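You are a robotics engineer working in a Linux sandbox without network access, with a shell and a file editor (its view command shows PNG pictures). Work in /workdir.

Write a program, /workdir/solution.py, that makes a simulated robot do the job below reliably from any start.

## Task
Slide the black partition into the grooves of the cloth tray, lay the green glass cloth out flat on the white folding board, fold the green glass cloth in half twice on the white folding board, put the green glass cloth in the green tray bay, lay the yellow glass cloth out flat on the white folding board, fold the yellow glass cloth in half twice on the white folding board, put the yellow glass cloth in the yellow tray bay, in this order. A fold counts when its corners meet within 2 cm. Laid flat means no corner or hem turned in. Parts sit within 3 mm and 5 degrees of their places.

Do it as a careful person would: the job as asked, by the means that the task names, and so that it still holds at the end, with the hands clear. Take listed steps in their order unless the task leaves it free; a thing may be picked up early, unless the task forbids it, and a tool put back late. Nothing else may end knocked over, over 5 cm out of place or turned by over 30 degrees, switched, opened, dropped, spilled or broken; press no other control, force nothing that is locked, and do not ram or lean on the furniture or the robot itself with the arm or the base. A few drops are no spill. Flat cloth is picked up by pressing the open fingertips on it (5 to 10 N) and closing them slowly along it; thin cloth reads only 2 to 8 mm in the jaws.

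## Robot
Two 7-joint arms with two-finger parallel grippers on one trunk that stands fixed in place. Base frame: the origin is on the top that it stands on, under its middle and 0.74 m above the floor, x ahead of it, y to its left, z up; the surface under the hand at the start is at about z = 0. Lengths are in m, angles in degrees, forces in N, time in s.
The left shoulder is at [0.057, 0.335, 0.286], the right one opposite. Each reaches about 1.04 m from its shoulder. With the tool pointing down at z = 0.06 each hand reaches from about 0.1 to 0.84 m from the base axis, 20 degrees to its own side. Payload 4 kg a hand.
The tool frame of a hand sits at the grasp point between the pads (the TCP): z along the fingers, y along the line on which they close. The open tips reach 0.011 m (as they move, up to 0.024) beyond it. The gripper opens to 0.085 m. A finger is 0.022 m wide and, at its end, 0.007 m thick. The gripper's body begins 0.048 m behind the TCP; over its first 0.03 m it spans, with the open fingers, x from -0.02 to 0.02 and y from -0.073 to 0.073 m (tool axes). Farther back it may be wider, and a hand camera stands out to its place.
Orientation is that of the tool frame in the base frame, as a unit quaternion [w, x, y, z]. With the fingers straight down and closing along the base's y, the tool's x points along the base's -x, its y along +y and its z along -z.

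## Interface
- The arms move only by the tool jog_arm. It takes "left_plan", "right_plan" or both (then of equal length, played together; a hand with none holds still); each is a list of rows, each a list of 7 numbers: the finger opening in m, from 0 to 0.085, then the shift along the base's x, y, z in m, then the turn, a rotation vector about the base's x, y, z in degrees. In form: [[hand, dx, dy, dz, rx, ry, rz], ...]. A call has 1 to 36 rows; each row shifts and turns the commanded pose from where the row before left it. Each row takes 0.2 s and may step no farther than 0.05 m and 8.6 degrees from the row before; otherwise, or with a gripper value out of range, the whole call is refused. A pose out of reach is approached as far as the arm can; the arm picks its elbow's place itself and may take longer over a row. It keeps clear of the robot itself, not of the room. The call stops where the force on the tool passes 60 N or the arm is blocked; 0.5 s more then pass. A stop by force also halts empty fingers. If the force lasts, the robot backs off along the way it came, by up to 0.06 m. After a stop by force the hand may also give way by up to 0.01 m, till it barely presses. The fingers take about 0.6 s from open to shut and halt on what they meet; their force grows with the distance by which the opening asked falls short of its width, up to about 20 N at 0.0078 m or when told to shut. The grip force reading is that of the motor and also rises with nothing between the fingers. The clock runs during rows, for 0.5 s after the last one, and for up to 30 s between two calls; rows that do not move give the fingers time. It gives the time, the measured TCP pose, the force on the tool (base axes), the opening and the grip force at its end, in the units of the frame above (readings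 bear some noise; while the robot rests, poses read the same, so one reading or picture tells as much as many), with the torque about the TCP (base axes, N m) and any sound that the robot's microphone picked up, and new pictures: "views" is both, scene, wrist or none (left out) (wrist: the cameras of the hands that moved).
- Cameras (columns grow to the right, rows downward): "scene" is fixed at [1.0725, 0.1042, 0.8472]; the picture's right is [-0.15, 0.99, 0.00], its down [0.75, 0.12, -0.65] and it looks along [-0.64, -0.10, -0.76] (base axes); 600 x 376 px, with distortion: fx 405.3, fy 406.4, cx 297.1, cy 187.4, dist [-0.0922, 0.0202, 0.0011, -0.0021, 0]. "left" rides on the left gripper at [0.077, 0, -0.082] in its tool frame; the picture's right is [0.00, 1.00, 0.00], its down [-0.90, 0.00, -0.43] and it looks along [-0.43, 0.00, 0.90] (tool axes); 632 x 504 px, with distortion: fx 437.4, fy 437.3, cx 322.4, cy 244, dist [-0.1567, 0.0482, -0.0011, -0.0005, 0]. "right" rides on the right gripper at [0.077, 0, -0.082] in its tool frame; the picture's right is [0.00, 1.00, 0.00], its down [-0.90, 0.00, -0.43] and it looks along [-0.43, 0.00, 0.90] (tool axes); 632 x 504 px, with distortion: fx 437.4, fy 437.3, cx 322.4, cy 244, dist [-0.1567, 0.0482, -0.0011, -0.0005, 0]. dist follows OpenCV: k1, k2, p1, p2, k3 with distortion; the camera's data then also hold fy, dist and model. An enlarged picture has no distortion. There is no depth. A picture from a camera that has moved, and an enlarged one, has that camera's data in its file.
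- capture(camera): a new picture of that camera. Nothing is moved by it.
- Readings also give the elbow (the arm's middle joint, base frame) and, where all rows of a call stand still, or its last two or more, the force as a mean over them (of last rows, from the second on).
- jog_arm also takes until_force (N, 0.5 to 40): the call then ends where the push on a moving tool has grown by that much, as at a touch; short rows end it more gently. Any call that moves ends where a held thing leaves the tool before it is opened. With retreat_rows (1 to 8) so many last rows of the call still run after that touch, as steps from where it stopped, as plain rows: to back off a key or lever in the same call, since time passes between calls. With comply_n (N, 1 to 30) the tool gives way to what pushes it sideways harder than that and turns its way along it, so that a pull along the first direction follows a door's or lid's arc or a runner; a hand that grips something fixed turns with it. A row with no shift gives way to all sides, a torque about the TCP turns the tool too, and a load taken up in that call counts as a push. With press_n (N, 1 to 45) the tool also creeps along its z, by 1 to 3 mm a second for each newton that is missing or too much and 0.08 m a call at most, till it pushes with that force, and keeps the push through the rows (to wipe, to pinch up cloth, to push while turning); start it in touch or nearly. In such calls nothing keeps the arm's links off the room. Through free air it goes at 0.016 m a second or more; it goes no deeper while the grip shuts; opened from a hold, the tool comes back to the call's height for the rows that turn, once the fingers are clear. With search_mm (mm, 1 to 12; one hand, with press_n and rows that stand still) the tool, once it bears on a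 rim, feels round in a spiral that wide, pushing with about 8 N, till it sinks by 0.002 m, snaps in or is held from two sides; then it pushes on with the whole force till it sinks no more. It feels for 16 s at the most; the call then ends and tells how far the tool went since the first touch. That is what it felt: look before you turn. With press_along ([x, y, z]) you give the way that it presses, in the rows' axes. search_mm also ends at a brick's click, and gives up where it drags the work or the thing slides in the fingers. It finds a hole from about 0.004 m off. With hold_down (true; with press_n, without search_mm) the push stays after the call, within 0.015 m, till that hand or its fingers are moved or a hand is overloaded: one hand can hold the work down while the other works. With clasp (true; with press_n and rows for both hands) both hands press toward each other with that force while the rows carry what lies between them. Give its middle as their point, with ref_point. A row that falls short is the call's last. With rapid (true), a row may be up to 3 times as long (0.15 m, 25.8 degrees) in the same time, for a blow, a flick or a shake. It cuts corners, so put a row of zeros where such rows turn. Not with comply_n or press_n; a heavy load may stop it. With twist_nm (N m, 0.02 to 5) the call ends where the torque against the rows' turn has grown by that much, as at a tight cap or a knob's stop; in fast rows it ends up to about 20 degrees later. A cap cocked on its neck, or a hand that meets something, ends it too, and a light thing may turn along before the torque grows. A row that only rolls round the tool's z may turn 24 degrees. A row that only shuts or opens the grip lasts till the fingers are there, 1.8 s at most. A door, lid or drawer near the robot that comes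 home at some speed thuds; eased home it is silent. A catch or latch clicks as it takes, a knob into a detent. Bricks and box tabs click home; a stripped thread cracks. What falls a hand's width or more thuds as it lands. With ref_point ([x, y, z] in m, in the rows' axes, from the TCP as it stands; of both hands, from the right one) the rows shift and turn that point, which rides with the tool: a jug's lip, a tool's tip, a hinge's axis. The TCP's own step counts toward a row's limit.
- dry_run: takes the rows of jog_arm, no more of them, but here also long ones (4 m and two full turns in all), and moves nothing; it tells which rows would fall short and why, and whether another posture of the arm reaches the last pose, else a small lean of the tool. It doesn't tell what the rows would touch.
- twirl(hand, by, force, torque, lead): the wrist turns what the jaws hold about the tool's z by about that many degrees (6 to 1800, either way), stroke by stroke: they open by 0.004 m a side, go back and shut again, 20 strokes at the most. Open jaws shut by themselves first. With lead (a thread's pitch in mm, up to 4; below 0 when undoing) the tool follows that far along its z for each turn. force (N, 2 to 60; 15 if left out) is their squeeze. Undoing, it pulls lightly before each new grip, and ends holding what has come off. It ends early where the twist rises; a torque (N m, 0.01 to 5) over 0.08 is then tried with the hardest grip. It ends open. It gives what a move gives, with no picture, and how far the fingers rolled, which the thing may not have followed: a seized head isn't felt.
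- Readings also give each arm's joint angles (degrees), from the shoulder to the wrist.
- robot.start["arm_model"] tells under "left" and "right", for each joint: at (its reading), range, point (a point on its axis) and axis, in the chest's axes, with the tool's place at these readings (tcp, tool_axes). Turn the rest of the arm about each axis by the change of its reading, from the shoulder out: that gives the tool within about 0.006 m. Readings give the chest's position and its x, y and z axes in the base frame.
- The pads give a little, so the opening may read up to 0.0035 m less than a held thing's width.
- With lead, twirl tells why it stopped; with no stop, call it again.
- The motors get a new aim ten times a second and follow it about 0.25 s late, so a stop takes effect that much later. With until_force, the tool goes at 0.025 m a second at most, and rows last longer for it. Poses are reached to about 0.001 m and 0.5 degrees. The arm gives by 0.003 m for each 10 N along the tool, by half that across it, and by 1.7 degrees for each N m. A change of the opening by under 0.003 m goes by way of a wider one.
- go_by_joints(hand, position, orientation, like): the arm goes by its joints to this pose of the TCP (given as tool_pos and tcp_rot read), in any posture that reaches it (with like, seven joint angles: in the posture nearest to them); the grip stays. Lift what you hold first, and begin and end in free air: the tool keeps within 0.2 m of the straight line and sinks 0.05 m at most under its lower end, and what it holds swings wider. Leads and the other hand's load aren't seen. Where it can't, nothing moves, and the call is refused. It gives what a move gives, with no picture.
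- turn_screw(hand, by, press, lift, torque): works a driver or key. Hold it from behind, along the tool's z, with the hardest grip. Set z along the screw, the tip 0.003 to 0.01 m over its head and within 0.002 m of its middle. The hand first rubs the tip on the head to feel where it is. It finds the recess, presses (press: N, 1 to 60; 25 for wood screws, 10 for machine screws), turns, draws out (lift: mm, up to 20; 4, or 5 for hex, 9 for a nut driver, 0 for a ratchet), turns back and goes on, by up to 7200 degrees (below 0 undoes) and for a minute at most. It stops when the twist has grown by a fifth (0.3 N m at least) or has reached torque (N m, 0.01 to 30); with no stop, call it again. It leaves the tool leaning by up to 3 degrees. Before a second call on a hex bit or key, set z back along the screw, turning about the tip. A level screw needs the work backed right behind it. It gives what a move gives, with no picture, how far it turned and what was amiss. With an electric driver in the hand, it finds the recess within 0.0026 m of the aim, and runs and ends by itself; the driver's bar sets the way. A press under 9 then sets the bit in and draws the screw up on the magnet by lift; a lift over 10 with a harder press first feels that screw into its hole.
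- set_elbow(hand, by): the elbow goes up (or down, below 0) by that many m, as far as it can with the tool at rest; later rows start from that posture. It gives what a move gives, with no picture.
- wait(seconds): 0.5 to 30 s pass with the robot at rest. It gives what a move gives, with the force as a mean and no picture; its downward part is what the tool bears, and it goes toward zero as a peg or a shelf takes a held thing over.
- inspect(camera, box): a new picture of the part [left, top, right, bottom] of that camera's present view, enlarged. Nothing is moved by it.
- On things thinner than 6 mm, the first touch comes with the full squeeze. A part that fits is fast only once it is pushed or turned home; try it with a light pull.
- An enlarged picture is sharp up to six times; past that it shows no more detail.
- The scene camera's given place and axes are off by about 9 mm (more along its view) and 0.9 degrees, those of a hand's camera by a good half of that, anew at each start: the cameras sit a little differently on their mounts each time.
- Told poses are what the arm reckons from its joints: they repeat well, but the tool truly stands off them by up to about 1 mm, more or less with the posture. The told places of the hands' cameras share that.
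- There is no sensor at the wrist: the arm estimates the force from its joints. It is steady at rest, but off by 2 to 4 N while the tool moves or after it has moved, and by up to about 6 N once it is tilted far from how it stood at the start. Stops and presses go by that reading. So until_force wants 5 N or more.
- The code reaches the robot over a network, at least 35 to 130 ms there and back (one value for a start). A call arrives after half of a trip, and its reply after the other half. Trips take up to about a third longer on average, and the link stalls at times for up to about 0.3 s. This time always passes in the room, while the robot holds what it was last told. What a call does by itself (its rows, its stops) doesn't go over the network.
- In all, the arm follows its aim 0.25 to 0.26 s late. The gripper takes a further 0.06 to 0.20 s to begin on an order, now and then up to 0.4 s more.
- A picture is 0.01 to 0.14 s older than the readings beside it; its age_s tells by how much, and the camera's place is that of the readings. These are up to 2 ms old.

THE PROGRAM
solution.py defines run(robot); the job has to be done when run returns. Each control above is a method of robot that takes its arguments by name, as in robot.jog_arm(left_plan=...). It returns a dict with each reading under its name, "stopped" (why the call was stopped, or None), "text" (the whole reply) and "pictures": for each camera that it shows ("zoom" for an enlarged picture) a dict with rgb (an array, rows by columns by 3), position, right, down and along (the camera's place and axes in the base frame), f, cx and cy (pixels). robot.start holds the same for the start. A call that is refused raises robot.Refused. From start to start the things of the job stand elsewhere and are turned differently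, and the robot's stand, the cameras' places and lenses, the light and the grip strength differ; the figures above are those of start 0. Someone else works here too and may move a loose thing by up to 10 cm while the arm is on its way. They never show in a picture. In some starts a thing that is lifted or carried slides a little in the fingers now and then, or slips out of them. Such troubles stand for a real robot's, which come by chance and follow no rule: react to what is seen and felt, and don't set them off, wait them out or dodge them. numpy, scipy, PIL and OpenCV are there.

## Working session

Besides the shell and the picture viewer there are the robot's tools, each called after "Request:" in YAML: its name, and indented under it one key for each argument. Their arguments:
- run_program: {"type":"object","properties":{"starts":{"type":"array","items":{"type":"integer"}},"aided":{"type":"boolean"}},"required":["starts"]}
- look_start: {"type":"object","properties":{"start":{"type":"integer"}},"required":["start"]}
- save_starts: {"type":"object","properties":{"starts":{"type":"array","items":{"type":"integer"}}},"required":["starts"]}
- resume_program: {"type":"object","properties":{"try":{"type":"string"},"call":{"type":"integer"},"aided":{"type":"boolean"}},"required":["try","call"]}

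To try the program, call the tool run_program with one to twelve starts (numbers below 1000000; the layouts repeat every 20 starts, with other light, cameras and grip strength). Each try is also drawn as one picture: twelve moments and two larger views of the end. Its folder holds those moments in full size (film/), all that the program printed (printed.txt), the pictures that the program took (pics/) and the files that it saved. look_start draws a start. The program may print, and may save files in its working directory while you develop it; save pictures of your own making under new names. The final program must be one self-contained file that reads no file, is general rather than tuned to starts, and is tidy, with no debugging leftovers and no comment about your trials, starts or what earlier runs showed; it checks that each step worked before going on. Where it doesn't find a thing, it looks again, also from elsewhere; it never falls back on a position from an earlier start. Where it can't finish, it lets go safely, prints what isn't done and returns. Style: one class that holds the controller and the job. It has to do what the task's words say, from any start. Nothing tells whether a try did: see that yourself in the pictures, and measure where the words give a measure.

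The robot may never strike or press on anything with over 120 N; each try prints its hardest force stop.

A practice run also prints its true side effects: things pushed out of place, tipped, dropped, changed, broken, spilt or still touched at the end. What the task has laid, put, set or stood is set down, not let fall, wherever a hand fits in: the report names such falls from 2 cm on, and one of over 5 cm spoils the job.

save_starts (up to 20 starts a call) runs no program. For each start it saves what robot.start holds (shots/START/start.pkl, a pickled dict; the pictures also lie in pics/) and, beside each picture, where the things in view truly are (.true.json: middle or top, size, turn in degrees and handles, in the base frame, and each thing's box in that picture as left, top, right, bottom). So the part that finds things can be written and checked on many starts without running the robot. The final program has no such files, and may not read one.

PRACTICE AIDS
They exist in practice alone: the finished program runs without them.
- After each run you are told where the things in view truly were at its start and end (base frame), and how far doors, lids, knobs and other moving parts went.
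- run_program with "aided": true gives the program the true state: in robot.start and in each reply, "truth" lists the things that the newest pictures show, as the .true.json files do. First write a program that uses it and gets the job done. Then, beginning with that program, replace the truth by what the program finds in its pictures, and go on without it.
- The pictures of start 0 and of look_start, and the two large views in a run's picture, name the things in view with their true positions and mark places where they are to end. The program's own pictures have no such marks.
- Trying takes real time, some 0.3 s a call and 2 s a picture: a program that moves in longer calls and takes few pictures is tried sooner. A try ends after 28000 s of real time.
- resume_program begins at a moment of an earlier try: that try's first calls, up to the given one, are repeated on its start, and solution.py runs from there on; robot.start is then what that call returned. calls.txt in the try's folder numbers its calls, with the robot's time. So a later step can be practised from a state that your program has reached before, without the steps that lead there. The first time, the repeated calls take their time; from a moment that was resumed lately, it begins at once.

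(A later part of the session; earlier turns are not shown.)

```bash
cd /workdir/dev; cat p6_flat.py p7_fold.py p8_job.py
```

```text
    # ---------------------------------------------------------------- laying a cloth flat

    def corner_spot(self, hand, corner, then=0.0):
        """A pinch along a corner's diagonal, with both fingers on the cloth."""
        return self.spot(hand, corner.tip + 0.044 * corner.inward, corner.inward, then=then)

    def hem_spot(self, hand, seen, corner, leg, along, inset=0.012, **options):
        """A pinch along one of a corner's hems, so far from its tip."""
        ends = seen.ring[(corner.index + (1, -1)[leg] * (int(1000 * along) + np.array([-20, 20]))) % len(seen.ring)]
        way = self.unit(ends[1] - ends[0])
        return self.spot(hand, ends.mean(0) + inset * self.way(self.heading(way) + (90, -90)[leg]), way, **options)

    @staticmethod
    def lies_free(corner):
        """Whether a corner is a square one with long, straight hems, as a single layer has them."""
        return corner.merit > 0.4 and corner.lengths.min() > 0.08

    def grasp_spot(self, hand, seen, corner):
        """A corner that lies free is taken along its diagonal, any other by its longer hem."""
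        then = self.wrap(self.board[2] - self.heading(corner.inward))
        if self.lies_free(corner) or corner.lengths.max() < 0.045:
            return self.corner_spot(hand, corner, then)
        return self.hem_spot(hand, seen, corner, int(corner.lengths.argmax()), 0.043, self.hem_inset, then=then)

    def trail(self, hand):
        """Hangs the cloth from one hand and draws it out across the board, toward the robot."""
        side, yaw = SIDE[hand], self.where(hand)[3]
        goals = yaw + self.wrap(self.board[2] - self.heading(self.inward(hand))) + 360 * np.arange(-1, 2)
        goal = side * np.clip(min(side * goals, key=lambda y: abs(y - 180)), 60, 270)
        return (self.hang([hand], self.at(self.board, 0.12, side * 0.02), 0.36, goal - yaw)
                and self.draw_over_edge([hand], 0.33, (-0.145, side * 0.09), 0.032))

    def hang_across(self, x, y, z, span=0.0):
        """Hangs the cloth from both hands, side by side and at least this far apart, over this place of the board."""
        apart, top = (self.tips("left") - self.tips("right"))[:2], self.at(self.board, x, y)
        held = self.hang(HANDS, top, z, self.wrap(self.board[2] + 90 - self.heading(apart)))
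        if held and span > np.linalg.norm(apart) + 0.002:
            held = self.carry([self.together(HANDS, top, z, wider=min(span - np.linalg.norm(apart), 0.06))], step=0.005, until_force=6)
        return held

    def lay_by_corners(self, sense):
        """Lays the cloth, held at two neighbouring corners, on the middle of the board; sense is the way it is drawn along x."""
        if sense < 0 and self.hang_across(0.1, 0, 0.26, 0.18):
            self.draw_over_edge(HANDS, 0.23, (-0.078, 0), 0.032)
        if sense > 0 and self.hang_across(-0.2, 0, 0.26, 0.18):
            self.drape(HANDS, self.at(self.board, 0.09, 0), 0.032)
        self.put_down()

    def lay_by_pair(self, seen, corners, skip):
        """Takes the two best neighbouring corners and lays the cloth out by them; tells whether there were any."""
        options = []
        for a, b in itertools.permutations(corners, 2):
            hem = b.tip - a.tip
            if 0.215 < np.linalg.norm(hem) < 0.3 and min(a.legs[0] @ self.unit(hem), -b.legs[1] @ self.unit(hem)) > 0.88:
                for sense, ends in ((-1, (a, b)), (1, (b, a))):
                    turn = self.wrap(self.board[2] + sense * 90 - self.heading(hem))
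                    spots = {h: self.corner_spot(h, c, turn) for h, c in zip(HANDS, ends)}
                    if abs(turn) < 110 and all(self.has_room(h, spot) for h, spot in spots.items()):
                        worth = min(a.merit, 0.5) * min(b.merit, 0.5) - abs(turn) / 1200 - 0.12 * (sense > 0)
                        options.append((worth, sense, spots))
        if not options:
            return False
        options.sort(key=lambda option: -option[0])
        _, sense, spots = options[skip % min(len(options), 2)]
        if self.pinch(spots, seen):
            self.lay_by_corners(sense)
        self.put_down()
        return True

    def open_out(self, holder, seen, tail):
        """With one corner held and the opposite one trailing, gets hold of a neighbouring corner and lays the cloth out."""
        free, side = OTHER[holder], SIDE[holder]
        leg = int(np.argmax(side * tail.legs @ self.way(self.board[2] + 90)))
        spot = self.hem_spot(free, seen, tail, leg, np.clip(tail.lengths[leg] - 0.04, 0.06, 0.1), stay=False, then=-side * 90)
        if not (self.pinch({free: spot}, seen) and self.hang_across(-0.15, side * 0.015, 0.26)
                and self.drape(HANDS, self.at(self.board, 0.125, side * 0.015), 0.032)):
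            return
        self.put_down([free])
        held, seen = self.tips(holder)[:2], self.overlook(seen.colour)
        for corner in seen.corners if seen else []:
            away = self.within((*held, self.board[2]), corner.tip)
            if corner.merit > 0.2 and away[0] < -0.12 and 0.185 < np.linalg.norm(away) < 0.265:
                if self.pinch({free: self.corner_spot(free, corner, side * 60)}, seen):
                    self.lay_by_corners(-1)
                return

    def unfurl(self, seen, skip):
        """Trails the cloth by one corner after another until it hangs from a single one, then opens it out."""
        hand = "left" if self.within(self.board, seen.centre)[1] > 0 else "right"
        options = [(self.grasp_spot(hand, seen, c), self.lies_free(c)) for c in seen.corners]
        for point in sorted(seen.ring[::40], key=lambda p: np.linalg.norm(p - self.board[:2])):
            inward = self.unit(seen.centre - point)
            options.append((self.spot(hand, point + 0.044 * inward, inward), False))
        options = [option for option in options if self.has_room(hand, option[0])]
        if not options:
            raise RuntimeError("the %s cloth lies out of reach" % seen.colour)
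        spot, by_corner = options[skip % len(options)]
        for _ in range(4):
            if not (self.pinch({hand: spot}, seen) and self.trail(hand)):
                break
            held, seen = self.tips(hand)[:2], self.overlook(seen.colour)
            if not (seen and seen.corners):
                break
            tail = max(seen.corners, key=lambda c: (c.merit + 0.05) * np.exp(np.linalg.norm(c.tip - held) / 0.03))
            if self.opens(by_corner, tail, held):
                self.open_out(hand, seen, tail)
                break
            self.put_down()
            hand = OTHER[hand]
            spot, by_corner = self.grasp_spot(hand, seen, tail), self.lies_free(tail)
        self.put_down()

    def opens(self, by_corner, tail, held):
        return by_corner and self.lies_free(tail) and np.linalg.norm(tail.tip - held) > 0.275

    def square(self, seen):
        """The quad's corners (far right, far left, near left, near right), how far each is blunted, and the sides."""
        tips, short = self.quad(seen.ring)
        first = int(np.argmax(self.within(self.board, tips) @ [1, -1]))
        tips, short = np.roll(tips, -first, 0), np.roll(short, -first)
        return tips, short, np.linalg.norm(np.roll(tips, -1, 0) - tips, axis=1)

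    def four_corners(self, seen):
        """The corners of a cloth that lies nearly open, in the order of square(); one that is turned in has little merit."""
        tips, short, _ = self.square(seen)
        corners = []
        for k, tip in enumerate(tips):
            legs = np.array([self.unit(tips[(k + 1) % 4] - tip), self.unit(tips[k - 1] - tip)])
            blunt = SimpleNamespace(tip=tip, legs=legs, inward=self.unit(legs.sum(0)), merit=0.05)
            sharp = [c for c in seen.corners if np.linalg.norm(c.tip - tip) < 0.014 and c.merit > 0.2 and short[k] < 0.009]
            corners.append(sharp[0] if sharp else blunt)
        return corners

    def drag(self, seen, sense):
        """Pulls the cloth a little way by its far or its near corners, which draws out wrinkles and sets it straight."""
        tips = self.square(seen)[0]
        x = sense * (0.112 + max(sense * self.within(self.board, tips.mean(0))[0] + 0.018, 0.0))
        spots = {h: SimpleNamespace(place=tips[k] + 0.035 * self.unit(tips.mean(0) - tips[k]), yaw=SIDE[h] * 90)
                 for h, k in zip(HANDS, (1, 0) if sense > 0 else (2, 3))}
        if all(self.has_room(h, spot, 0.0) for h, spot in spots.items()) and self.land(spots, 0.0, seen):
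            self.press({h: self.at(self.board, x, SIDE[h] * 0.1135) - spot.place for h, spot in spots.items()}, [0.0] * 8, 5)
            self.lift(HANDS, 0.04)

    def lay_flat(self, colour):
        """Works on the cloth until it lies flat on the board; gives what was seen of it last."""
        drags = unfurled = stuck = 0
        before = None
        for _ in range(16):
            seen = self.find_cloth(colour)
            tips, short, sides = self.square(seen)
            local = self.within(self.board, tips)
            unchanged = before is not None and abs(seen.cover - before.cover) < 0.04 and np.linalg.norm(seen.centre - before.centre) < 0.03
            stuck, before = stuck + 1 if unchanged and not drags else 0, seen
            corners = [c for c in seen.corners if c.merit > 0.25]
            if seen.cover > 0.82 and sides.min() > 0.2:
                corners = self.four_corners(seen)
                clean = min(c.merit for c in corners) > 0.2 and np.abs(local).max() < 0.17
                slack = max(CLOTH - sides.min(), (1 - seen.cover) * CLOTH)
                if clean and slack < (0.01 if drags < 2 else 0.015):
                    return seen
                if drags < 2 and short.max() < 0.011 and sides.min() > 0.235 and (slack > 0.01 or not drags):
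                    far_slack = sides[2] - sides[0]
                    self.drag(seen, np.sign(far_slack) if abs(far_slack) > 0.006 and not drags else -1 if local[:, 0].mean() > 0 else 1)
                    drags += 1
                    continue
            drags = 0
            if not (seen.cover > 0.56 and self.lay_by_pair(seen, corners, stuck // 2)):
                self.unfurl(seen, unfurled // 2)
                unfurled += 1
        raise RuntimeError("the %s cloth could not be laid flat" % colour)

    # ---------------------------------------------------------------- folding and storing

    def crease_end(self, seen, a, b, out, inset):
        """The place just inside the outline, in the middle between corners a and b; out is the way out of the cloth."""
        frame = np.array([*(a + b) / 2, self.heading(out)])
        local = self.within(frame, seen.ring)
        return self.at(frame, np.median(local[(np.abs(local[:, 1]) < 0.015) & (local[:, 0] > -0.05), 0]) - inset, 0)

    def fold(self, seen, ends, yaws, inset):
        """Lifts the cloth by both ends of a middle line, so that its halves hang together, and lays it down doubled.

        ends names for each hand the two corners between which it pinches."""
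        tips = self.square(seen)[0]
        line = self.unit(tips[ends["left"]].mean(0) - tips[ends["right"]].mean(0))
        spots = {h: SimpleNamespace(place=self.crease_end(seen, *tips[ends[h]], SIDE[h] * line, inset),
                                    yaw=self.heading(line) + yaws[h], stay=np.zeros(2)) for h in HANDS}
        if (self.pinch(spots, seen) and self.lift(HANDS, 0.025, rest=1)
                and max(self.lopsidedness(h, seen.colour, -SIDE[h] * line) for h in HANDS) < 0.014
                and self.hang_across(0.1, 0, 0.165) and self.draw_over_edge(HANDS, CLOTH / 2, (-0.05, 0), 0.012, self.fold_tilt)):
            self.let_go(HANDS, 0.026)
            return True
        self.put_down()
        return False

    def fold_once(self, seen):
        return self.fold(seen, {"left": [1, 2], "right": [0, 3]}, {"left": 0, "right": -180}, 0.011)

    def fold_twice(self, seen):
        return self.fold(seen, {"left": [0, 1], "right": [2, 3]}, {"left": 180, "right": -180}, 0.02)

    def bay(self, colour):
        """The tray's x at the middle of this colour's bay."""
        return BAY_OFFSET if colour == "green" else -BAY_OFFSET

    def turn_to_tray(self, seen):
        """Presses on the folded cloth and slides it in front of its bay, turning its spine from the robot to the tray."""
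        tips = self.square(seen)[0]
        spine = self.heading(tips[2] + tips[3] - tips[0] - tips[1])
        turn = self.wrap(self.board[2] + 90 - spine)
        x = np.clip(self.within(self.board, self.at(self.tray, self.bay(seen.colour), 0))[0], -0.085, 0.085)
        spot = self.spot("left", tips.mean(0), self.way(spine + 45), then=turn)
        if not self.land({"left": spot}, 0.08, seen):
            return False
        self.press({"left": self.at(self.board, x, 0.03) - spot.place}, [0.08] * 14, 5, turn)
        self.lift(["left"], 0.05)
        return True

    def slide_into_bay(self, seen):
        """Takes the folded cloth at its spine, which faces the tray, and draws it over the wall into its bay."""
        tips = self.square(seen)[0]
        inward = self.unit(tips[0] + tips[3] - tips[1] - tips[2])
        turn = self.wrap(self.wrap(self.tray[2], 180) - 90 - self.heading(inward))
        spot = self.spot("left", (tips[1] + tips[2]) / 2 + 0.008 * inward, inward)
        if not (self.pinch({"left": spot}, seen, 0.06) and self.now["left_opening"] > self.spine_grip):
            self.put_down()
            return False
        frame = np.array([*self.at(self.tray, self.bay(seen.colour), 0), self.wrap(self.tray[2], 180)])
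        path = ((-0.17, 0.045, 5), (-0.135, 0.06, 15), (-0.05, 0.058, 25), (0.02, 0.035, 25), (0.052, 0.016, 15))
        held = self.carry([self.together(["left"], self.at(frame, 0, y), z, turn, -tilt * self.way(frame[2] + 90))
                           for y, z, tilt in path], step=0.02)
        self.let_go(["left"], 0.03)
        return held
    # ---------------------------------------------------------------- the job

    sweep, overdraw, fold_tilt, spine_grip, hem_inset = 0.02, 0.003, 30, 0.0031, 0.012

    def free_hands(self):
        """Sets down whatever the hands hold."""
        for h in HANDS:
            if self.load[h] and not self.load[h].cloth:
                self.set_plate_down(h)
        self.put_down()

    def persist(self, step, tries, failure):
        """Repeats a step until it tells that it worked."""
        for _ in range(tries):
            worked = step()
            self.free_hands()
            if worked:
                return
        raise RuntimeError(failure)

    def extent(self, seen):
        """The sides, shorter first, of the smallest rectangle round the cloth."""
        return np.sort(cv2.minAreaRect(seen.ring.astype(np.float32))[1])

    def has_shape(self, seen, shares):
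        """Whether the outline fills a rectangle with these shares of the cloth's side, as it does when the layers' corners meet."""
        sides = self.extent(seen)
        return np.all(np.abs(sides - CLOTH * np.array(shares)) < 0.04) and seen.cover * CLOTH ** 2 > 0.75 * sides.prod()

    def fold_up(self, colour):
        """One go at laying the cloth out and folding it twice; tells whether it is seen to lie so."""
        if not self.fold_once(self.lay_flat(colour)):
            return False
        seen = self.find_cloth(colour)
        for _ in range(3):
            if not self.has_shape(seen, (0.5, 1)):
                break
            self.fold_twice(seen)
            seen = self.find_cloth(colour)
        self.folded = seen
        return self.has_shape(seen, (0.5, 0.5))

    def store(self, colour):
        """Puts the folded cloth into its bay."""
        self.persist(lambda: self.turn_to_tray(self.find_cloth(colour)), 3, "the folded %s cloth could not be turned" % colour)
        self.park()
        self.follow_tray()
        self.persist(lambda: self.slide_into_bay(self.find_cloth(colour)), 4, "the folded %s cloth could not be picked up" % colour)

    def do_cloth(self, colour):
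        self.colour = colour
        self.persist(lambda: self.fold_up(colour), 4, "the %s cloth could not be folded" % colour)
        self.store(colour)
```

```bash
cd /workdir/dev; cat hooks.py e26.py build.sh says.sh tags2.py lib.py; ls /workdir; ls /workdir/dev
```

```text
import time, pickle, traceback
np.set_printoptions(precision=4, suppress=True, linewidth=220)
class Cap(BaseException): pass
class Dev(ClothJob):
    cap = 400; colour = 'green'
    def __init__(s, robot):
        outer = s
        class R:
            def __getattr__(_, n):
                v = getattr(robot, n)
                if not callable(v) or n == 'Refused': return v
                def call(**kw):
                    r = v(**kw)
                    if r.get('truth'): outer.truth = r['truth']; outer.known.update({t['name']: t for t in r['truth']})
                    if n in ('go_by_joints', 'set_elbow'): outer.log('STRAIGHTEN', n[:3], kw['hand'][0]); outer.log('joints', np.int32(outer.now[kw['hand'] + '_joint angles']), '->', np.int32(r[kw['hand'] + '_joint angles']), r['clock'])
                    return r
                return call
        s.known = {t['name']: t for t in robot.start.get('truth') or []}
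        super().__init__(R()); s.t0 = time.time(); s.f = open('log.txt', 'w'); s.npic = 0; s.truth = robot.start.get('truth')
    def log(s, *a): print('[%.0f t=%.1f]' % (time.time() - s.t0, s.now['clock']), *a, file=s.f, flush=True)
    def say(s, *a): s.log('SAY', *a)
    def jog(s, plans, **kw):
        if s.now['clock'] > s.cap and not any(s.load.values()): raise Cap()
        ok = super().jog(plans, **kw)
        extra = [l for l in s.now['text'].split('\n') if not l.startswith(('left_', 'right_', 'clock', 'chest', 'left joints', 'right joints', 'stops so far'))]
        if extra: s.log('NOTE', extra)
        s.log('  jog', len(next(iter(plans.values()))), {k: v for k, v in kw.items()}, *[(h[0], np.round(s.where(h), 3).tolist(), 'F', s.now[h + '_ft_force'], 'o', s.now[h + '_opening'], 'j', np.int32(s.now[h + '_joint angles']).tolist(), 'el', np.round(s.now[h + '_elbow'], 2).tolist()) for h in plans])
        return ok
    def keep(s, pic):
        s.npic += 1; s.log('  pic', s.npic, pic['camera'])
        pickle.dump(dict(pic, rgb=cv2.imencode('.png', pic['rgb'])[1], truth=s.truth, poses={h: s.where(h) for h in HANDS}, grip=dict(s.grip), clock=s.now['clock'], board=s.board, tray=s.tray, stand=s.stand), open('p%03d.pkl' % s.npic, 'wb'))
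        return pic
    def picture(s, camera): return s.keep(super().picture(camera))
    def close_up(s, frame, size): return s.keep(super().close_up(frame, size))
    def thing(s, name): return next((x for n, x in s.known.items() if n.startswith(name)), {})
    def cloth(s, colour): return np.array(s.thing(colour + ' glass').get('own_corners', np.zeros((4, 3))))
    def index(s):
        return int(np.argmin(np.linalg.norm(np.array([[0.4802, 0.2546, 0.2382], [0.4202, 0.1865, 0.3305], [0.468, 0.2767, 0.3445], [0.4945, 0.2254, 0.2728], [0.4279, 0.1675, 0.2949], [0.5012, 0.377, 0.2919], [0.4601, 0.29, 0.2695], [0.4739, 0.2653, 0.2699], [0.4187, 0.19, 0.3294], [0.4681, 0.2763, 0.3357], [0.5351, 0.3089, 0.2658], [0.5138, 0.2662, 0.2611], [0.512, 0.297, 0.2786], [0.4216, 0.1838, 0.346], [0.4783, 0.2582, 0.2541], [0.4102, 0.2093, 0.3448], [0.4698, 0.2729, 0.2687], [0.4266, 0.1712, 0.2815], [0.5047, 0.2009, 0.2703], [0.4912, 0.2315, 0.2392]]) - s.robot.start['left_tool_pos'], axis=1)))
    def tag(s, name): s.log('TAG', name, s.npic)
    def note(s, name): s.close_up(s.board, (0.6, 0.7)); s.tag(name)
    def fit(s, model, guess, spread, spans):
        x, share = ClothJob.fit(model, guess, spread, spans); s.log('fit', x, round(share, 2)); return x, share
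    def calibrate(s):
        ok = super().calibrate()
        if s.known and s.board is not None: s.say('calib', ok, 'board', np.round((s.board[:2] - s.thing('white')['top'][:2]) * 1000, 1), 'tray', np.round((s.tray[:2] - s.thing('cloth tray')['centre'][:2]) * 1000, 1), 'edge', s.edge and round(s.edge, 3))
        return ok
    def find_partition(s):
        p = super().find_partition(); s.say('plate', p.frame, 'standing' if p.standing else 'tilt %.0f' % p.tilt, round(p.share, 2), s.thing('partition').get('centre')); return p
    def fit_partition(s):
        ok = super().fit_partition(); s.say('partition', ok, s.thing('partition').get('centre')); return ok
    def slide_in(s, shift):
        ok = super().slide_in(shift); s.say('slid', ok, s.now['left_opening']); return ok
    def sight(s, pic, colour, centre):
        s.tag('look'); s.last_seen = seen = super().sight(pic, colour, centre); return seen
    def agreement(s, hand, place, seen):
        a = super().agreement(hand, place, seen); s.log('agreement', hand, round(a, 2)); s.tag('hover')
        if a < 0.6: s.say('low agreement', round(a, 2))
        return a
    def pinch(s, spots, seen, *a):
        ok = super().pinch(spots, seen, *a); s.say('pinch' if ok else 'MISS', *['%s%.1f' % (h[0], 1000 * s.now[h + '_opening']) for h in spots]); return ok
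    def lopsidedness(s, *a):
        r = super().lopsidedness(*a); s.tag('ridge'); s.say('lop %.0f' % (r * 1000)); return r
    def opens(s, by_corner, tail, held):
        r = super().opens(by_corner, tail, held); s.say('tail d%.0f m%.2f a%.0f' % (1000 * np.linalg.norm(tail.tip - held), tail.merit, tail.angle), (tail.lengths * 1000).astype(int), 'OPEN' if r else ''); return r
    def lay_by_corners(s, sense): s.say('lay', sense); return super().lay_by_corners(sense)
    def drag(s, seen, sense): s.say('drag', sense); return super().drag(seen, sense)
    def find_cloth(s, colour):
        seen = super().find_cloth(colour); t = s.thing(colour + ' glass'); out = ['%s %.2f/%s' % (colour[0], seen.cover, t.get('lies_open'))]
        if seen.cover > 0.8:
            tips, short, sides = s.square(seen); out += [np.round(sides * 1000).astype(int), np.round(short * 1000).astype(int), np.round([c.merit for c in s.four_corners(seen)], 1)]
            if t: out += ['in', [int(1000 * cv2.pointPolygonTest(seen.ring.astype(np.float32), tuple(map(float, q)), True)) for q in (min(s.cloth(colour)[:, :2], key=lambda q: np.linalg.norm(q - tip)) for tip in tips)]]
        s.say(*out); return seen
    def gaps(s, name, seen=None):
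        c = s.cloth(s.colour); d = np.linalg.norm(c[:, None] - c[None], axis=2); ext = np.round(s.extent(seen) * 1000).astype(int) if seen else ''
        if name == 'fold1':
            k = 1 + int(np.argmin(d[0, 1:])); r = [i for i in range(1, 4) if i != k]
            pairs = [sorted(p, key=lambda i: c[i, 2]) for p in ((0, k), r)]
            s.say(name, ext, [np.round((c[b] - c[a]) * 1000).astype(int).tolist() for a, b in pairs])
        else:
            c = c[np.argsort(c[:, 2])]; s.say(name, ext, 'max %.0f' % (d.max() * 1000), np.round((c - c.mean(0)) * 1000).astype(int).tolist())
    def fold_twice(s, seen): s.gaps('fold1', seen); return super().fold_twice(seen)
    def turn_to_tray(s, seen): s.gaps('fold2', seen); return super().turn_to_tray(seen)
    def slide_into_bay(s, seen):
        s.gaps('turned', seen); ok = super().slide_into_bay(seen)
        if ok: s.view('left', s.at(s.tray, s.bay(seen.colour), 0), 0.3, 5); s.tag('look'); s.gaps('bay')
        return ok
def guarded(s, body):
    try: body(s); s.say('END')
    except Cap: s.say('CAP')
    except Exception as e: s.say('ERROR', repr(e)); s.log(traceback.format_exc())
def body(s):
    i = s.index()
    colour = ('green', 'yellow')[i % 2]
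    s.fold_tilt = (30, 15)[i // 2 % 2]
    s.hem_inset = (0.012, 0.007)[i // 4 % 2] if colour == 'yellow' else 0.012
    s.say('variant', i, colour, s.fold_tilt, s.hem_inset)
    s.persist(s.calibrate, 2, 'calib')
    s.persist(s.fit_partition, 4, 'partition')
    s.do_cloth(colour)
def run(robot):
    s = Dev(robot); s.cap = 400; guarded(s, body)
#!/bin/bash
cd /workdir; cat dev/p[0-9]_*.py dev/hooks.py dev/$1.py > solution.py; python3 -m py_compile solution.py; date
#!/bin/bash
# usage: says.sh runnum [t0 [t1]]
for d in $(ls -d /workdir/runs/$1_start* | sort -V); do echo -n "== ${d##*start}: "; awk -v a=${2:-0} -v b=${3:-99999} '/ SAY | NOTE |STRAIGHTEN/{t=$2; sub(/t=/,"",t); sub(/\]/,"",t); if (t+0>=a && t+0<=b) {$1="";$2=int(t); print}}' $d/log.txt | grep -v "changed by as much" | sed 's/ SAY//; s/hand out of reach, approached as far as the arm can//; s/; the commanded pose is now the measured one//; s/  */ /g' | cut -c1-170 | tr '\n' ';'; echo; done
"""usage: tags2.py cols width tags t0 t1 runs...   top views for 'look' with true corners (size = height), raw pictures for the rest"""
from lib import *
J = job(); ims = []
cols, w, tags, t0, t1 = int(sys.argv[1]), int(sys.argv[2]), sys.argv[3].split(','), float(sys.argv[4]), float(sys.argv[5])
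for R in sys.argv[6:]:
    R = '/workdir/runs/' + R
    for l in open(R + '/log.txt'):
        if ' TAG ' not in l: continue
        name, n = l.split()[-2:]
        t = float(l.split('t=')[1].split(']')[0])
        if name not in tags or not t0 <= t <= t1: continue
        p = loadpic(R + '/p%03d.pkl' % int(n))
        if name.startswith('look'):
            J.board, J.tray = p['board'], p['tray']
            c = p['board'][:2] if p['camera'] == 'scene' else p['position'][:2] + J.way(p['poses'][p['camera']][3]) * p['position'][2] * 0.33
            box = (c[0] - 0.2, c[0] + 0.2, c[1] - 0.25, c[1] + 0.25); im = bgr(J.top_view(p, box, 0.005, 0.001)[0])
            px = lambda q: (int((q[1] - box[2]) * 1000), int((q[0] - box[0]) * 1000))
            for t in p['truth'] or []:
                for k, q in enumerate(t.get('own_corners', [])):
                    cv2.circle(im, px(q), 5, (255, 0, 255), 2); cv2.putText(im, str(k), (px(q)[0] + 6, px(q)[1]), 0, 0.6, (255, 0, 255), 2)
        else:
            im = bgr(p['rgb'])
        cv2.putText(im, '%s:%s t%.0f' % (R.split('start')[1], n, p['clock']), (3, 22), 0, 0.7, (0, 0, 255), 2); ims.append(im)
mont(ims, '/workdir/pics/m.png', cols, w)
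import pickle, glob, json, sys, os
import numpy as np, cv2
sys.path.insert(0, '/workdir/dev')
from mont import mont
np.set_printoptions(precision=4, suppress=True, linewidth=220)
exec(''.join(open(f).read() for f in sorted(glob.glob('/workdir/dev/p[0-9]_*.py'))))
def loadpic(f):
    p = pickle.load(open(f, 'rb')); p['rgb'] = cv2.imdecode(p['rgb'], 1); return p
def truth0(R):
    s = int(R.rstrip('/').split('start')[1]) % 20
    return {t['name']: t for t in json.load(open(f'/workdir/shots/{s}/pics/000_scene.true.json'))['things']}
def job():
    class Rb: start = pickle.load(open('/workdir/shots/0/start.pkl', 'rb'))
    return ClothJob(Rb())
def bgr(im): return np.ascontiguousarray(np.clip(im, 0, 255).astype(np.uint8)[:, :, ::-1])
__pycache__
dev
pics
runs
shots
solution.py
start0
base.py
build.sh
cal_test.py
cs.py
e1.py
e10.py
e11.py
e12.py
e13.py
e14.py
e15.py
e16.py
e17.py
e18.py
e19.py
e2.py
e20.py
e21.py
e22.py
e23.py
e24.py
e25.py
e26.py
e3.py
e4.py
e5.py
e6.py
e7.py
e8.py
e9.py
fold_view.py
heaps.py
hooks.py
kin.py
last.sh
lib.py
merit.py
mont.py
old033
old_p5.txt
p0_head.py
p1_motion.py
p2_see.py
p3_part.py
p4_clothsee.py
p5_clothmove.py
p6_flat.py
p7_fold.py
p8_job.py
pick.py
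pinches.py
resume_state.py
says.sh
state.py
t.py
tags.py
tags2.py
v.sh
vis.py
```

```bash
cd /workdir/dev; ./says.sh 035 85 | cut -c1-2600
```

```text
== 100:  89 partition True [0.521, 0.415, 0.034]; 92 g 0.34/0.36; 102 pinch r2.5; 115 tail d315 m0.97 a85 [147 114]; 125 STRAIGHTEN set r; 139 pinch l2.8; 151 tail d329 m0.83 a82 [156 159] OPEN; 151 MISS r56.4; 159 g 0.61/0.64; 171 pinch l2.5 r1.9; 171 lay -1; 190 STRAIGHTEN set r; 192 g 0.75/0.79; 208 MISS l2.8 r1.2; 211 NOTE ['right : row 8 (row 8: joint 4 at its end (1 is at the shoulder); short by 0.01 m and 0.0 degrees)']; 212 NOTE ['right : row 2 (row 2: joint 4 at its end (1 is at the shoulder); short by 0.011 m and 0.0 degrees)']; 217 g 0.81/0.84 [227 269 258 201] [3 6 0 0] [0. 0.9 0.8 0.6] in [9, 0, -1, 27]; 233 pinch l2.5 r4.0; 233 lay -1; 252 g 0.80/0.83 [233 276 275 215] [7 5 2 5] [0.4 1. 0.9 0. ] in [15, -2, -2, 30]; 266 MISS l0.0 r2.5; 274 g 0.84/0.87 [227 271 271 205] [4 4 0 0] [0.7 1. 1. 0.5] in [17, -1, -2, 31]; 285 pinch l3.7 r1.9; 285 lay -1; 304 g 0.87/0.88 [274 256 180 270] [6 1 2 6] [1. 0.9 0. 0. ] in [-2, 0, 40, 0]; 320 MISS l2.8 r0.0; 330 g 0.85/0.86 [272 247 213 261] [ 2 1 1 21] [1. 0.7 0.6 0. ] in [-1, -1, 12, -1]; 342 pinch l2.5 r2.8; 342 lay -1; 364 g 0.90/0.92 [267 272 261 238] [4 1 1 3] [0.4 1. 1. 0.8] in [4, 0, -2, 6]; 364 drag 1; 377 g 0.92/0.95 [276 279 268 223] [7 5 1 0] [0.3 0.8 1. 0. ] in [5, -1, -2, 7]; 388 MISS l0.0 r2.5; 398 g 0.92/0.95 [273 272 252 228] [8 3 3 0] [0.3 0.9 0.7 0. ] in [4, -1, -1, -2]; 402 CAP;
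== 101:  89 partition True [0.52, 0.415, 0.034]; 92 g 0.34/0.36; 106 pinch r2.7; 119 tail d269 m1.00 a87 [126 66]; 135 pinch l2.4; 147 tail d331 m0.70 a84 [138 168]; 152 MISS r56.1; 155 g 0.53/0.56; 169 pinch l4.8; 180 tail d308 m0.98 a90 [159 153]; 195 pinch r2.0; 207 tail d314 m1.00 a89 [ 96 105] OPEN; 218 MISS l0.0; 228 STRAIGHTEN set r; 230 g 0.49/0.52; 245 pinch r3.7; 255 tail d294 m1.00 a89 [ 66 108]; 270 pinch l2.4; 282 tail d298 m0.80 a87 [54 39]; 292 STRAIGHTEN set l; 302 pinch r3.7; 314 tail d291 m0.51 a86 [36 84]; 324 STRAIGHTEN set r; 335 pinch l2.4; 347 tail d311 m0.96 a84 [144 138]; 355 g 0.48/0.51; 365 pinch l2.0; 377 tail d239 m0.52 a74 [108 45]; 394 pinch r2.4; 407 tail d328 m0.58 a84 [ 33 126]; 411 CAP;
== 102:  99 calib True board [-39.1 -0.3] tray [-0.7 -0.1] edge 0.236; 107 plate [ 0.3192 0.1296 -0.0412] standing 0.84 [0.32, 0.13, 0.03]; 133 slid True 0.0028; 140 partition True [0.52, 0.416, 0.034]; 144 STRAIGHTEN set l; 147 y 0.29/0.3; 164 pinch r2.8; 177 tail d201 m0.47 a76 [ 27 105]; 188 STRAIGHTEN set r; 199 pinch l2.8; 213 tail d186 m0.79 a94 [69 45]; 218 MISS r56.0; 221 y 0.41/0.44; 237 pinch l2.8; 250 tail d287 m0.96 a87 [ 57 108]; 255 MISS r56.0; 258 y 0.47/0.52; 273 pinch l2.4; 286 tail d277 m0.99 a86 [ 60 168]; 291 MISS r56.0; 298 y 0.50/0.54; 309 pinch l2.0; 320 tail d216 m0.95 a88 [ 54 120]; 340 pinch r3.2; 365 STRAIGHTEN set r; 367 y 0.32/0.36; 383 pinch r5.2; 395 tail d131 m0.19 a69 [15 36]; 401 CAP;
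== 103:  88 partition True [0.52, 0.414, 0.034]; 91 STRAIGHTEN set l; 93 y 0.29/0.3; 103 pinch r2.7; 113 tail d241 m0.92 a94 [156 180]; 122 STRAIGHTEN go_ r; 138 pinch l3.7; 150 tail d249 m0.50 a78 [24 24]; 159 STRAIGHTEN go_ l; 170 pinch r3.7; 182 tail d250 m0.97 a85 [87 93]; 192 STRAIGHTEN set r; 206 pinch l2.4; 218 tail d337 m0.36 a75 [ 33 111]; 226 y 0.37/0.43; 238 pinch l3.1; 249 tail d286 m0.64 a82 [ 30 105]; 253 MISS r56.1; 256 y 0.37/0.42; 269 pinch l3.7; 280 tail d249 m0.81 a82 [108 48]; 300 pinch r2.7; 312 tail d299 m0.53 a86 [39 18]; 322 STRAIGHTEN set r; 335 pinch l4.1; 348 tail d326 m0.35 a68 [84 96]; 356 STRAIGHTEN go_ l; 367 pinch r2.4; 381 tail d313 m0.65 a81 [33 78]; 390 STRAIGHTEN set r; 393 y 0.41/0.45; 401 CAP;
== 104:  93 plate [0.5032 0.1743 0.2787] tilt 1 1.0 [0.504, 0.175, 0.007]; 103 partition False [0.528, 0.176, 0.007]; 118 plate [ 0.516 0.1757 -1.7173] tilt 1 1.0 [0.516, 0.177, 0.007]; 127 partition False [0.54, 0.176, 0.007]; 142 plate [ 0.5281 0.1757 -4.0328] tilt 1 1.0 [0.528, 0.177, 0.007]; 151 partition False [0.554, 0.172, 0.007]; 154 ERROR RuntimeError('partition');
== 105:  88 partition True [0.42, 0.466, 0.034]; 91 STRAIGHTEN set l; 93 STRAIGHTEN go_ l; 98 g 0.33/0.36; 108 pinch r2.4; 120 tail d278 m0.99 a86 [162 93]; 137 pinch l2.4; 149 tail d323 m1.00 a89 [186 150] OPEN; 149 MISS r56.4; 153 NOTE ['left : row 7 (row 7: joint 4 at its end (1 is at the shoulder); short by 0.006 m and 0.0 degrees)']; 160 g 0.64/0.67; 172 pinch l2.4; 185 tail d310 m0.99 a86 [ 63 159]; 188 NOTE ['left : row 6 (row 6: joint 4 at its end (1 is at the shoulder); short by 0.004 m and 0.0 degrees)']; 190 MISS r56.4; 193 g 0.59/0.62; 206 pinch l4.4; 219 tail d245 m0.45 a87 [24 12]; 222 NOTE ['left : row 6 (row 6: joint 1, 4, 7 at its end (1 is at the shoulder);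 short by 0.001 m and 0.0 degrees)']; 228 STRAIGHTEN set l; 231 STRAIGHTEN go_ l; 250 pinch r2.0; 263 tail d311 m0.99 a86 [102 63]; 270 STRAIGHTEN go_ r; 281 pinch l2.4; 295 tail d299 m0.60 a98 [ 36 126]; 298 NOTE ['left : row 7 (row 7: joint 4 at its end (1 is at the shoulder); short by 0.006 m and 0.0 degrees)']; 299 MISS r56.4; 305 g 0.39/0.43; 315 pinch l3.2; 326 tail d259 m0.57 a94 [ 24 120]; 329 NOTE ['left : row 6 (row 6: joint 4 at its end (1 is at the shoulder); short by 0.004 m and 0.0 degrees)']; 333 STRAIGHTEN set l; 336 STRAIGHTEN go_ l; 351 pinch r2.4; 364 tail d283 m0.50 a88 [24 21]; 374 STRAIGHTEN set r; 384 pinch l2.8; 397 tail d301 m0.06 a57 [24 45]; 400 NOTE ['left : row 7 (row 7: joint 4 at its end (1 is at the shoulder); short by 0.004 m and 0.0 degrees)']; 400 CAP;
== 106:  88 slid True 0.0026; 94 partition True [0.47, 0.464, 0.034]; 98 STRAIGHTEN set l; 100 y 0.28/0.3; 110 pinch r2.6; 121 tail d190 m1.00 a88 [ 84 138]; 129 STRAIGHTEN go_ r; 139 pinch l2.0; 151 tail d317 m0.20 a66 [42 24]; 155 MISS r55.4; 161 y 0.42/0.48; 174 pinch l2.3; 187 tail d298 m0.64 a82 [117 30]; 202 pinch r5.0; 214 tail d316 m0.40 a78 [36 39]; 224 STRAIGHTEN set r; 234 pinch l2.6; 246 tail d308 m0.73 a86 [33 63]; 251 MISS r56.4; 257 y 0.37/0.42; 268 pinch l2.6; 279 tail d259 m0.20 a70 [69 12]; 299 pinch r3.6; 311 tail d289 m0.59 a73 [63 78]; 320 STRAIGHTEN set r; 330 pinch l6.9; 342 tail d303 m0.63 a80 [ 36 114]; 347 MISS r56.4; 353 y 0.35/0.4; 366 pinch l2.6; 379 tail d298 m0.29 a103 [21 24]; 395 pinch r1.7; 407 tail d326 m0.74 a87 [123 33]; 411 CAP;
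== 107:  88 partition True [0.521, 0.416, 0.034]; 91 g 0.34/0.36; 102 pinch r6.7; 114 tail d325 m0.98 a85 [126 171]; 135 pinch l3.0; 148 tail d325 m0.92 a82 [201 126] OPEN; 159 pinch r1.9; 177 STRAIGHTEN set r; 195 pinch r1.5; 195 lay -1; 211 g 0.69/0.73; 228 pinch l1.9 r3.0; 228 lay -1; 247 g 0.94/0.97 [270 269 263 270] [3 1 1 0] [1. 0.6 1. 0.9] in [-4, -3, -1, -2]; 247 drag -1.0; 259 g 0.99/1.0 [267 278 275 280] [3 2 3 1] [0.9 0.6 0.9 1. ] in [-4, -3, -1, -2]; 278 pinch l3.0 r2.2; 279 lop 0; 279 lop 2; 293 STRAIGHTEN go_ r; 297 g 0.50/0.53; 297 fold1 [144 286] [[4, 7, 4], [-3, 3, 2]]; 316 pinch l3.0 r2.2; 317 lop 0; 317 lop 4; 337 g 0.25/0.28; 339 g 0.25/0.28; 339 fold2 [140 147] max 18 [[-2, -5, -3], [9, -4, 0], [1, 7, 0], [-7, 4, 1]]; 356 g 0.26/0.28; 356 turned [141 153] max 16 [[-6, 2, -3], [-4, -8, 0], [7, -1, 1], [3, 6, 2]]; 371 pinch l4.1; 381 bay max 26 [[10, 8, -4], [-7, -10, -2], [8, -2, 1], [-11, 5, 3]]; 381 END;
== 108:  86 slid True 0.0029; 93 partition True [0.52, 0.416, 0.034]; 96 STRAIGHTEN set l; 98 y 0.29/0.3; 113 pinch r2.9; 124 tail d239 m0.89 a90 [156 180]; 134 STRAIGHTEN go_ r; 151 pinch l1.9; 164 tail d306 m0.96 a92 [ 99 117] OPEN; 164 MISS r56.4; 172 y 0.56/0.59; 187 pinch l2.4; 199 tail d331 m0.15 a66 [108 18]; 208 STRAIGHTEN go_ l; 220 pinch r2.9; 232 tail d311 m0.07 a58 [123 24]; 242 STRAIGHTEN set r; 252 pinch l12.5; 265 tail d300 m0.29 a75 [69 24]; 285 pinch r2.9; 298 tail d316 m0.15 a66 [15 21]; 308 STRAIGHTEN set r; 312 y 0.40/0.45; 328 pinch r2.4; 340 tail d286 m0.83 a83 [63 48]; 362 pinch l2.9; 376 tail d321 m0.50 a89 [15 57]; 381 MISS r56.4; 387 y 0.37/0.41; 397 NOTE ['stopped in row 2 (left hand): the held thing left the tool']; 397 MISS l0.0; 401 CAP;
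== 109:  89 slid True 0.0031; 96 partition True [0.471, 0.415, 0.034]; 100 STRAIGHTEN set l; 103 y 0.29/0.3; 118 pinch r2.7; 129 tail d245 m0.95 a92 [156 207]; 150 pinch l2.3; 163 tail d279 m0.26 a72 [24 21]; 172 STRAIGHTEN go_ l; 188 pinch r3.5; 201 tail d327 m0.94 a84 [132 102]; 218 pinch l2.3; 231 tail d326 m0.55 a76 [ 45 147]; 242 y 0.68/0.71; 259 pinch l2.7; 269 tail d301 m0.91 a84 [57 54]; 274 MISS r55.8; 280 y 0.38/0.41; 297 pinch l2.3; 308 tail d319 m0.51 a89 [24 33]; 325 pinch r2.3; 337 tail d326 m0.38 a74 [48 24]; 348 STRAIGHTEN set r; 358 pinch l3.5; 372 tail d292 m0.21 a108 [48 18]; 377 MISS r56.6; 385 y 0.42/0.46; 399 pinch l3.9; 410 tail d288 m0.72 a81 [114 153]; 414 CAP;
== 110:  88 partition True [0.471, 0.415, 0.034]; 91 STRAIGHTEN set l; 94 y 0.28/0.3; 104 pinch r2.9; 115 tail d235 m0.29 a103 [21 39]; 135 pinch l3.6; 147 tail d268 m0.91 a82 [66 78]; 155 STRAIGHTEN go_ l; 166 pinch r1.6; 179 tail d343 m0.82 a79 [201 75]; 189 STRAIGHTEN set r; 203 pinch l2.3; 215 tail d300 m0.86 a90 [105 45]; 222 y 0.45/0.49; 238 pinch l2.3; 251 tail d231 m0.53 a85 [27 18]; 259 STRAIGHTEN go_ l; 275 pinch r4.9; 286 tail d216 m0.45 a71 [117 51]; 296 STRAIGHTEN set r; 306 pinch l2.3; 318 tail d258 m0.43 a105 [96 45]; 337 pinch r3.6; 349 tail d304 m0.43 a70 [138 69]; 357 y 0.39/0.44; 372 pinch r3.2; 385 tail d194 m0.90 a94 [57 57]; 395 STRAIGHTEN set r; 401 CAP;
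== 111:  90 partition True [0.52, 0.464, 0.034]; 93 g 0.34/0.36; 107 pinch r2.7; 119 tail d324 m0.05 a69 [ 36 279]; 139 pinch l3.2; 151 tail d338 m0.44 a76 [ 69 144]; 156 MISS r56.8; 162 g 0.51/0.56; 171 pinch l5.3; 184 tail d248 m1.00 a88 [126 66]; 189 MISS r56.8; 194 g 0.37/0.42; 207 pinch l2.7; 219 tail d314 m0.89 a82 [174 150]; 234 pinch r2.5; 247 tail d319 m0.72 a95 [135 39]; 256 STRAIGHTEN set r; 271 pinch l2.5; 285 tail d306 m0.92 a89 [ 51 156]; 290 MISS r56.0; 295 g 0.39/0.43; 306 pinch l4.0; 316 tail d251 m0.94 a89 [ 54 168]; 321 MISS r56.0; 324 g 0.39/0.42; 341 pinch l2.5; 354 tail d308 m1.00 a87 [147 156]; 359 MISS r56.0; 362 g 0.57/0.61; 376 pinch l4.7; 389 tail d253 m0.99 a90 [174 66]; 393 MISS r56.0; 399 g 0.35/0.39; 402 CAP;
```

View /workdir/start0/pics/000_scene.png

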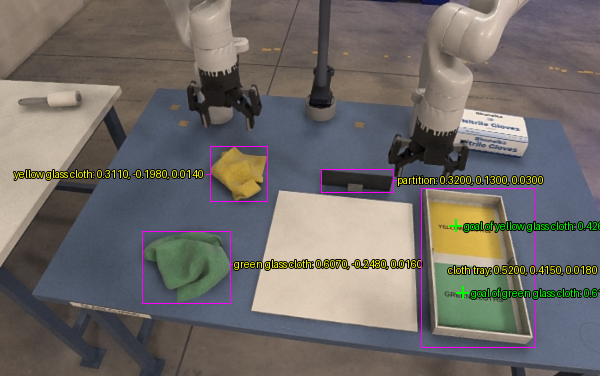

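```bash
cd /workdir/dev; for i in $(seq 1 25); do echo "--- e$i ($(wc -l < e$i.py))"; grep -h "def \|#" e$i.py | head -12 | cut -c1-150; done; ls /workdir/runs | awk -F_ '{print $1}' | uniq -c | tr '\n' ' '; nproc; free -g | head -2
```

```text
--- e1 (24)
def run(robot):
--- e2 (12)
def run(robot):
--- e3 (11)
def run(robot):
--- e4 (8)
def run(robot):
--- e5 (11)
def run(robot):
--- e6 (18)
def run(robot):
--- e7 (21)
def run(robot):
    def joints(h): s.log(h, s.last[h + '_joint angles'], s.last[h + '_elbow'])
--- e8 (15)
def run(robot):
--- e9 (56)
def run(robot):
    def look(hand, centre, h, stereo=True):
    def take(spots):
    def turn_for(hand, inn): return s.wrap(-SIDE[hand] * 90 - s.heading(inn))
    def best_yaw(hand, inn):
--- e10 (32)
def run(robot):
    def T(): s.picture('scene'); return s.cloth(colour)
    # inset, opening, share of the closing made by the outer finger, force, rows, release
--- e11 (25)
def run(robot):
    def T(): s.picture('scene'); return s.cloth(colour)
--- e12 (39)
def run(robot):
    def T(tag=True):
    def gaps(c, pairs): return [np.round((c[a] - c[b]) * 1000).astype(int).tolist() for a, b in pairs]
--- e13 (19)
def run(robot):
    def T(): s.picture('scene'); return s.cloth(colour)
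--- e14 (18)
def run(robot):
    def T(): s.picture('scene'); return s.cloth(colour)
    def shot():
--- e15 (21)
def run(robot):
    def T(): s.picture('scene'); return s.cloth(colour)
--- e16 (41)
def run(robot):
    def gaps(pairs):
    def scene(): s.picture('scene'); s.tag('rel')
    def look():
    def ends(hand, place, u, band):
    ring, q = look()     # q: far-right, far-left, near-left, near-right
--- e17 (35)
def run(robot):
    def T(): s.picture('scene'); return s.cloth(colour)
    def drag(spots, by, force=5):
    def sides(c): return np.round(np.linalg.norm(c - np.roll(c, -1, 0), axis=1) * 1000).astype(int)
--- e18 (15)
def run(robot):
    def T(): s.picture('scene'); return s.cloth(colour)
    def drag(spots, by, force=5):
--- e19 (23)
def run(robot):
    def T(): s.picture('scene'); return s.cloth(colour)
    def side(tip):
    def close(tip, inn):
--- e20 (24)
def run(robot):
    def T(): s.picture('scene'); return s.cloth(colour)
    def side(tip):
    def close(tip, inn):
--- e21 (31)
def run(robot):
    def gaps(pairs):
    def scene(): s.picture('scene'); s.tag('rel'); s.log(s.cloth(colour).tolist())
    def look():
    def crease(ring, a, b, inset):
    ring, q = look()     # q: far-right, far-left, near-left, near-right
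--- e22 (35)
def run(robot):
    def gaps(pairs):
    def scene(): s.picture('scene'); s.tag('rel'); s.log(s.cloth(colour).tolist())
    def look():
    def crease(ring, a, b, inset):
    ring, q = look()     # q: far-right, far-left, near-left, near-right
    def rel(name):
--- e23 (11)
def run(robot):
    def gaps(pairs):
    def rel(name):
--- e24 (23)
def run(robot):
--- e25 (38)
def body(s):
    def fake(spots):
    def done(): s.load = {h: None for h in HANDS}
def run(robot):
      1 002       1 003       1 004       1 005       1 006       1 007       1 008       1 009       4 010       8 011       4 012       6 013       1 014       1 015       1 016       1 017       1 018       1 019       1 020       1 021       1 022       1 023       1 024       1 025       1 026       1 027       1 028       1 029       1 030       1 031       1 032      12 033       9 034      12 035 2
               total        used        free      shared  buff/cache   available
Mem:               3           0           3           0           0           3
```

```bash
cd /workdir/dev; python3 tags2.py 7 280 look 85 410 035_start103 035_start108 035_start109 2>&1 | tail -3; python3 -c "import mujoco" ; python3 -c "import torch"; python3 -c "import numba"; which gcc g++ cc clang
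```

```text
Traceback (most recent call last):
  File "<string>", line 1, in <module>
    import torch
ModuleNotFoundError: No module named 'torch'
Traceback (most recent call last):
  File "<string>", line 1, in <module>
    import numba
ModuleNotFoundError: No module named 'numba'
which: no gcc in (/usr/local/sbin:/usr/local/bin:/usr/sbin:/usr/bin:/sbin:/bin)
which: no g++ in (/usr/local/sbin:/usr/local/bin:/usr/sbin:/usr/bin:/sbin:/bin)
which: no cc in (/usr/local/sbin:/usr/local/bin:/usr/sbin:/usr/bin:/sbin:/bin)
which: no clang in (/usr/local/sbin:/usr/local/bin:/usr/sbin:/usr/bin:/sbin:/bin)
```

```bash
cd /workdir/dev; python3 -c "import mujoco; print(mujoco.__version__)"; python3 -m pip list 2>/dev/null | head -50
```

```text
3.10.0
```

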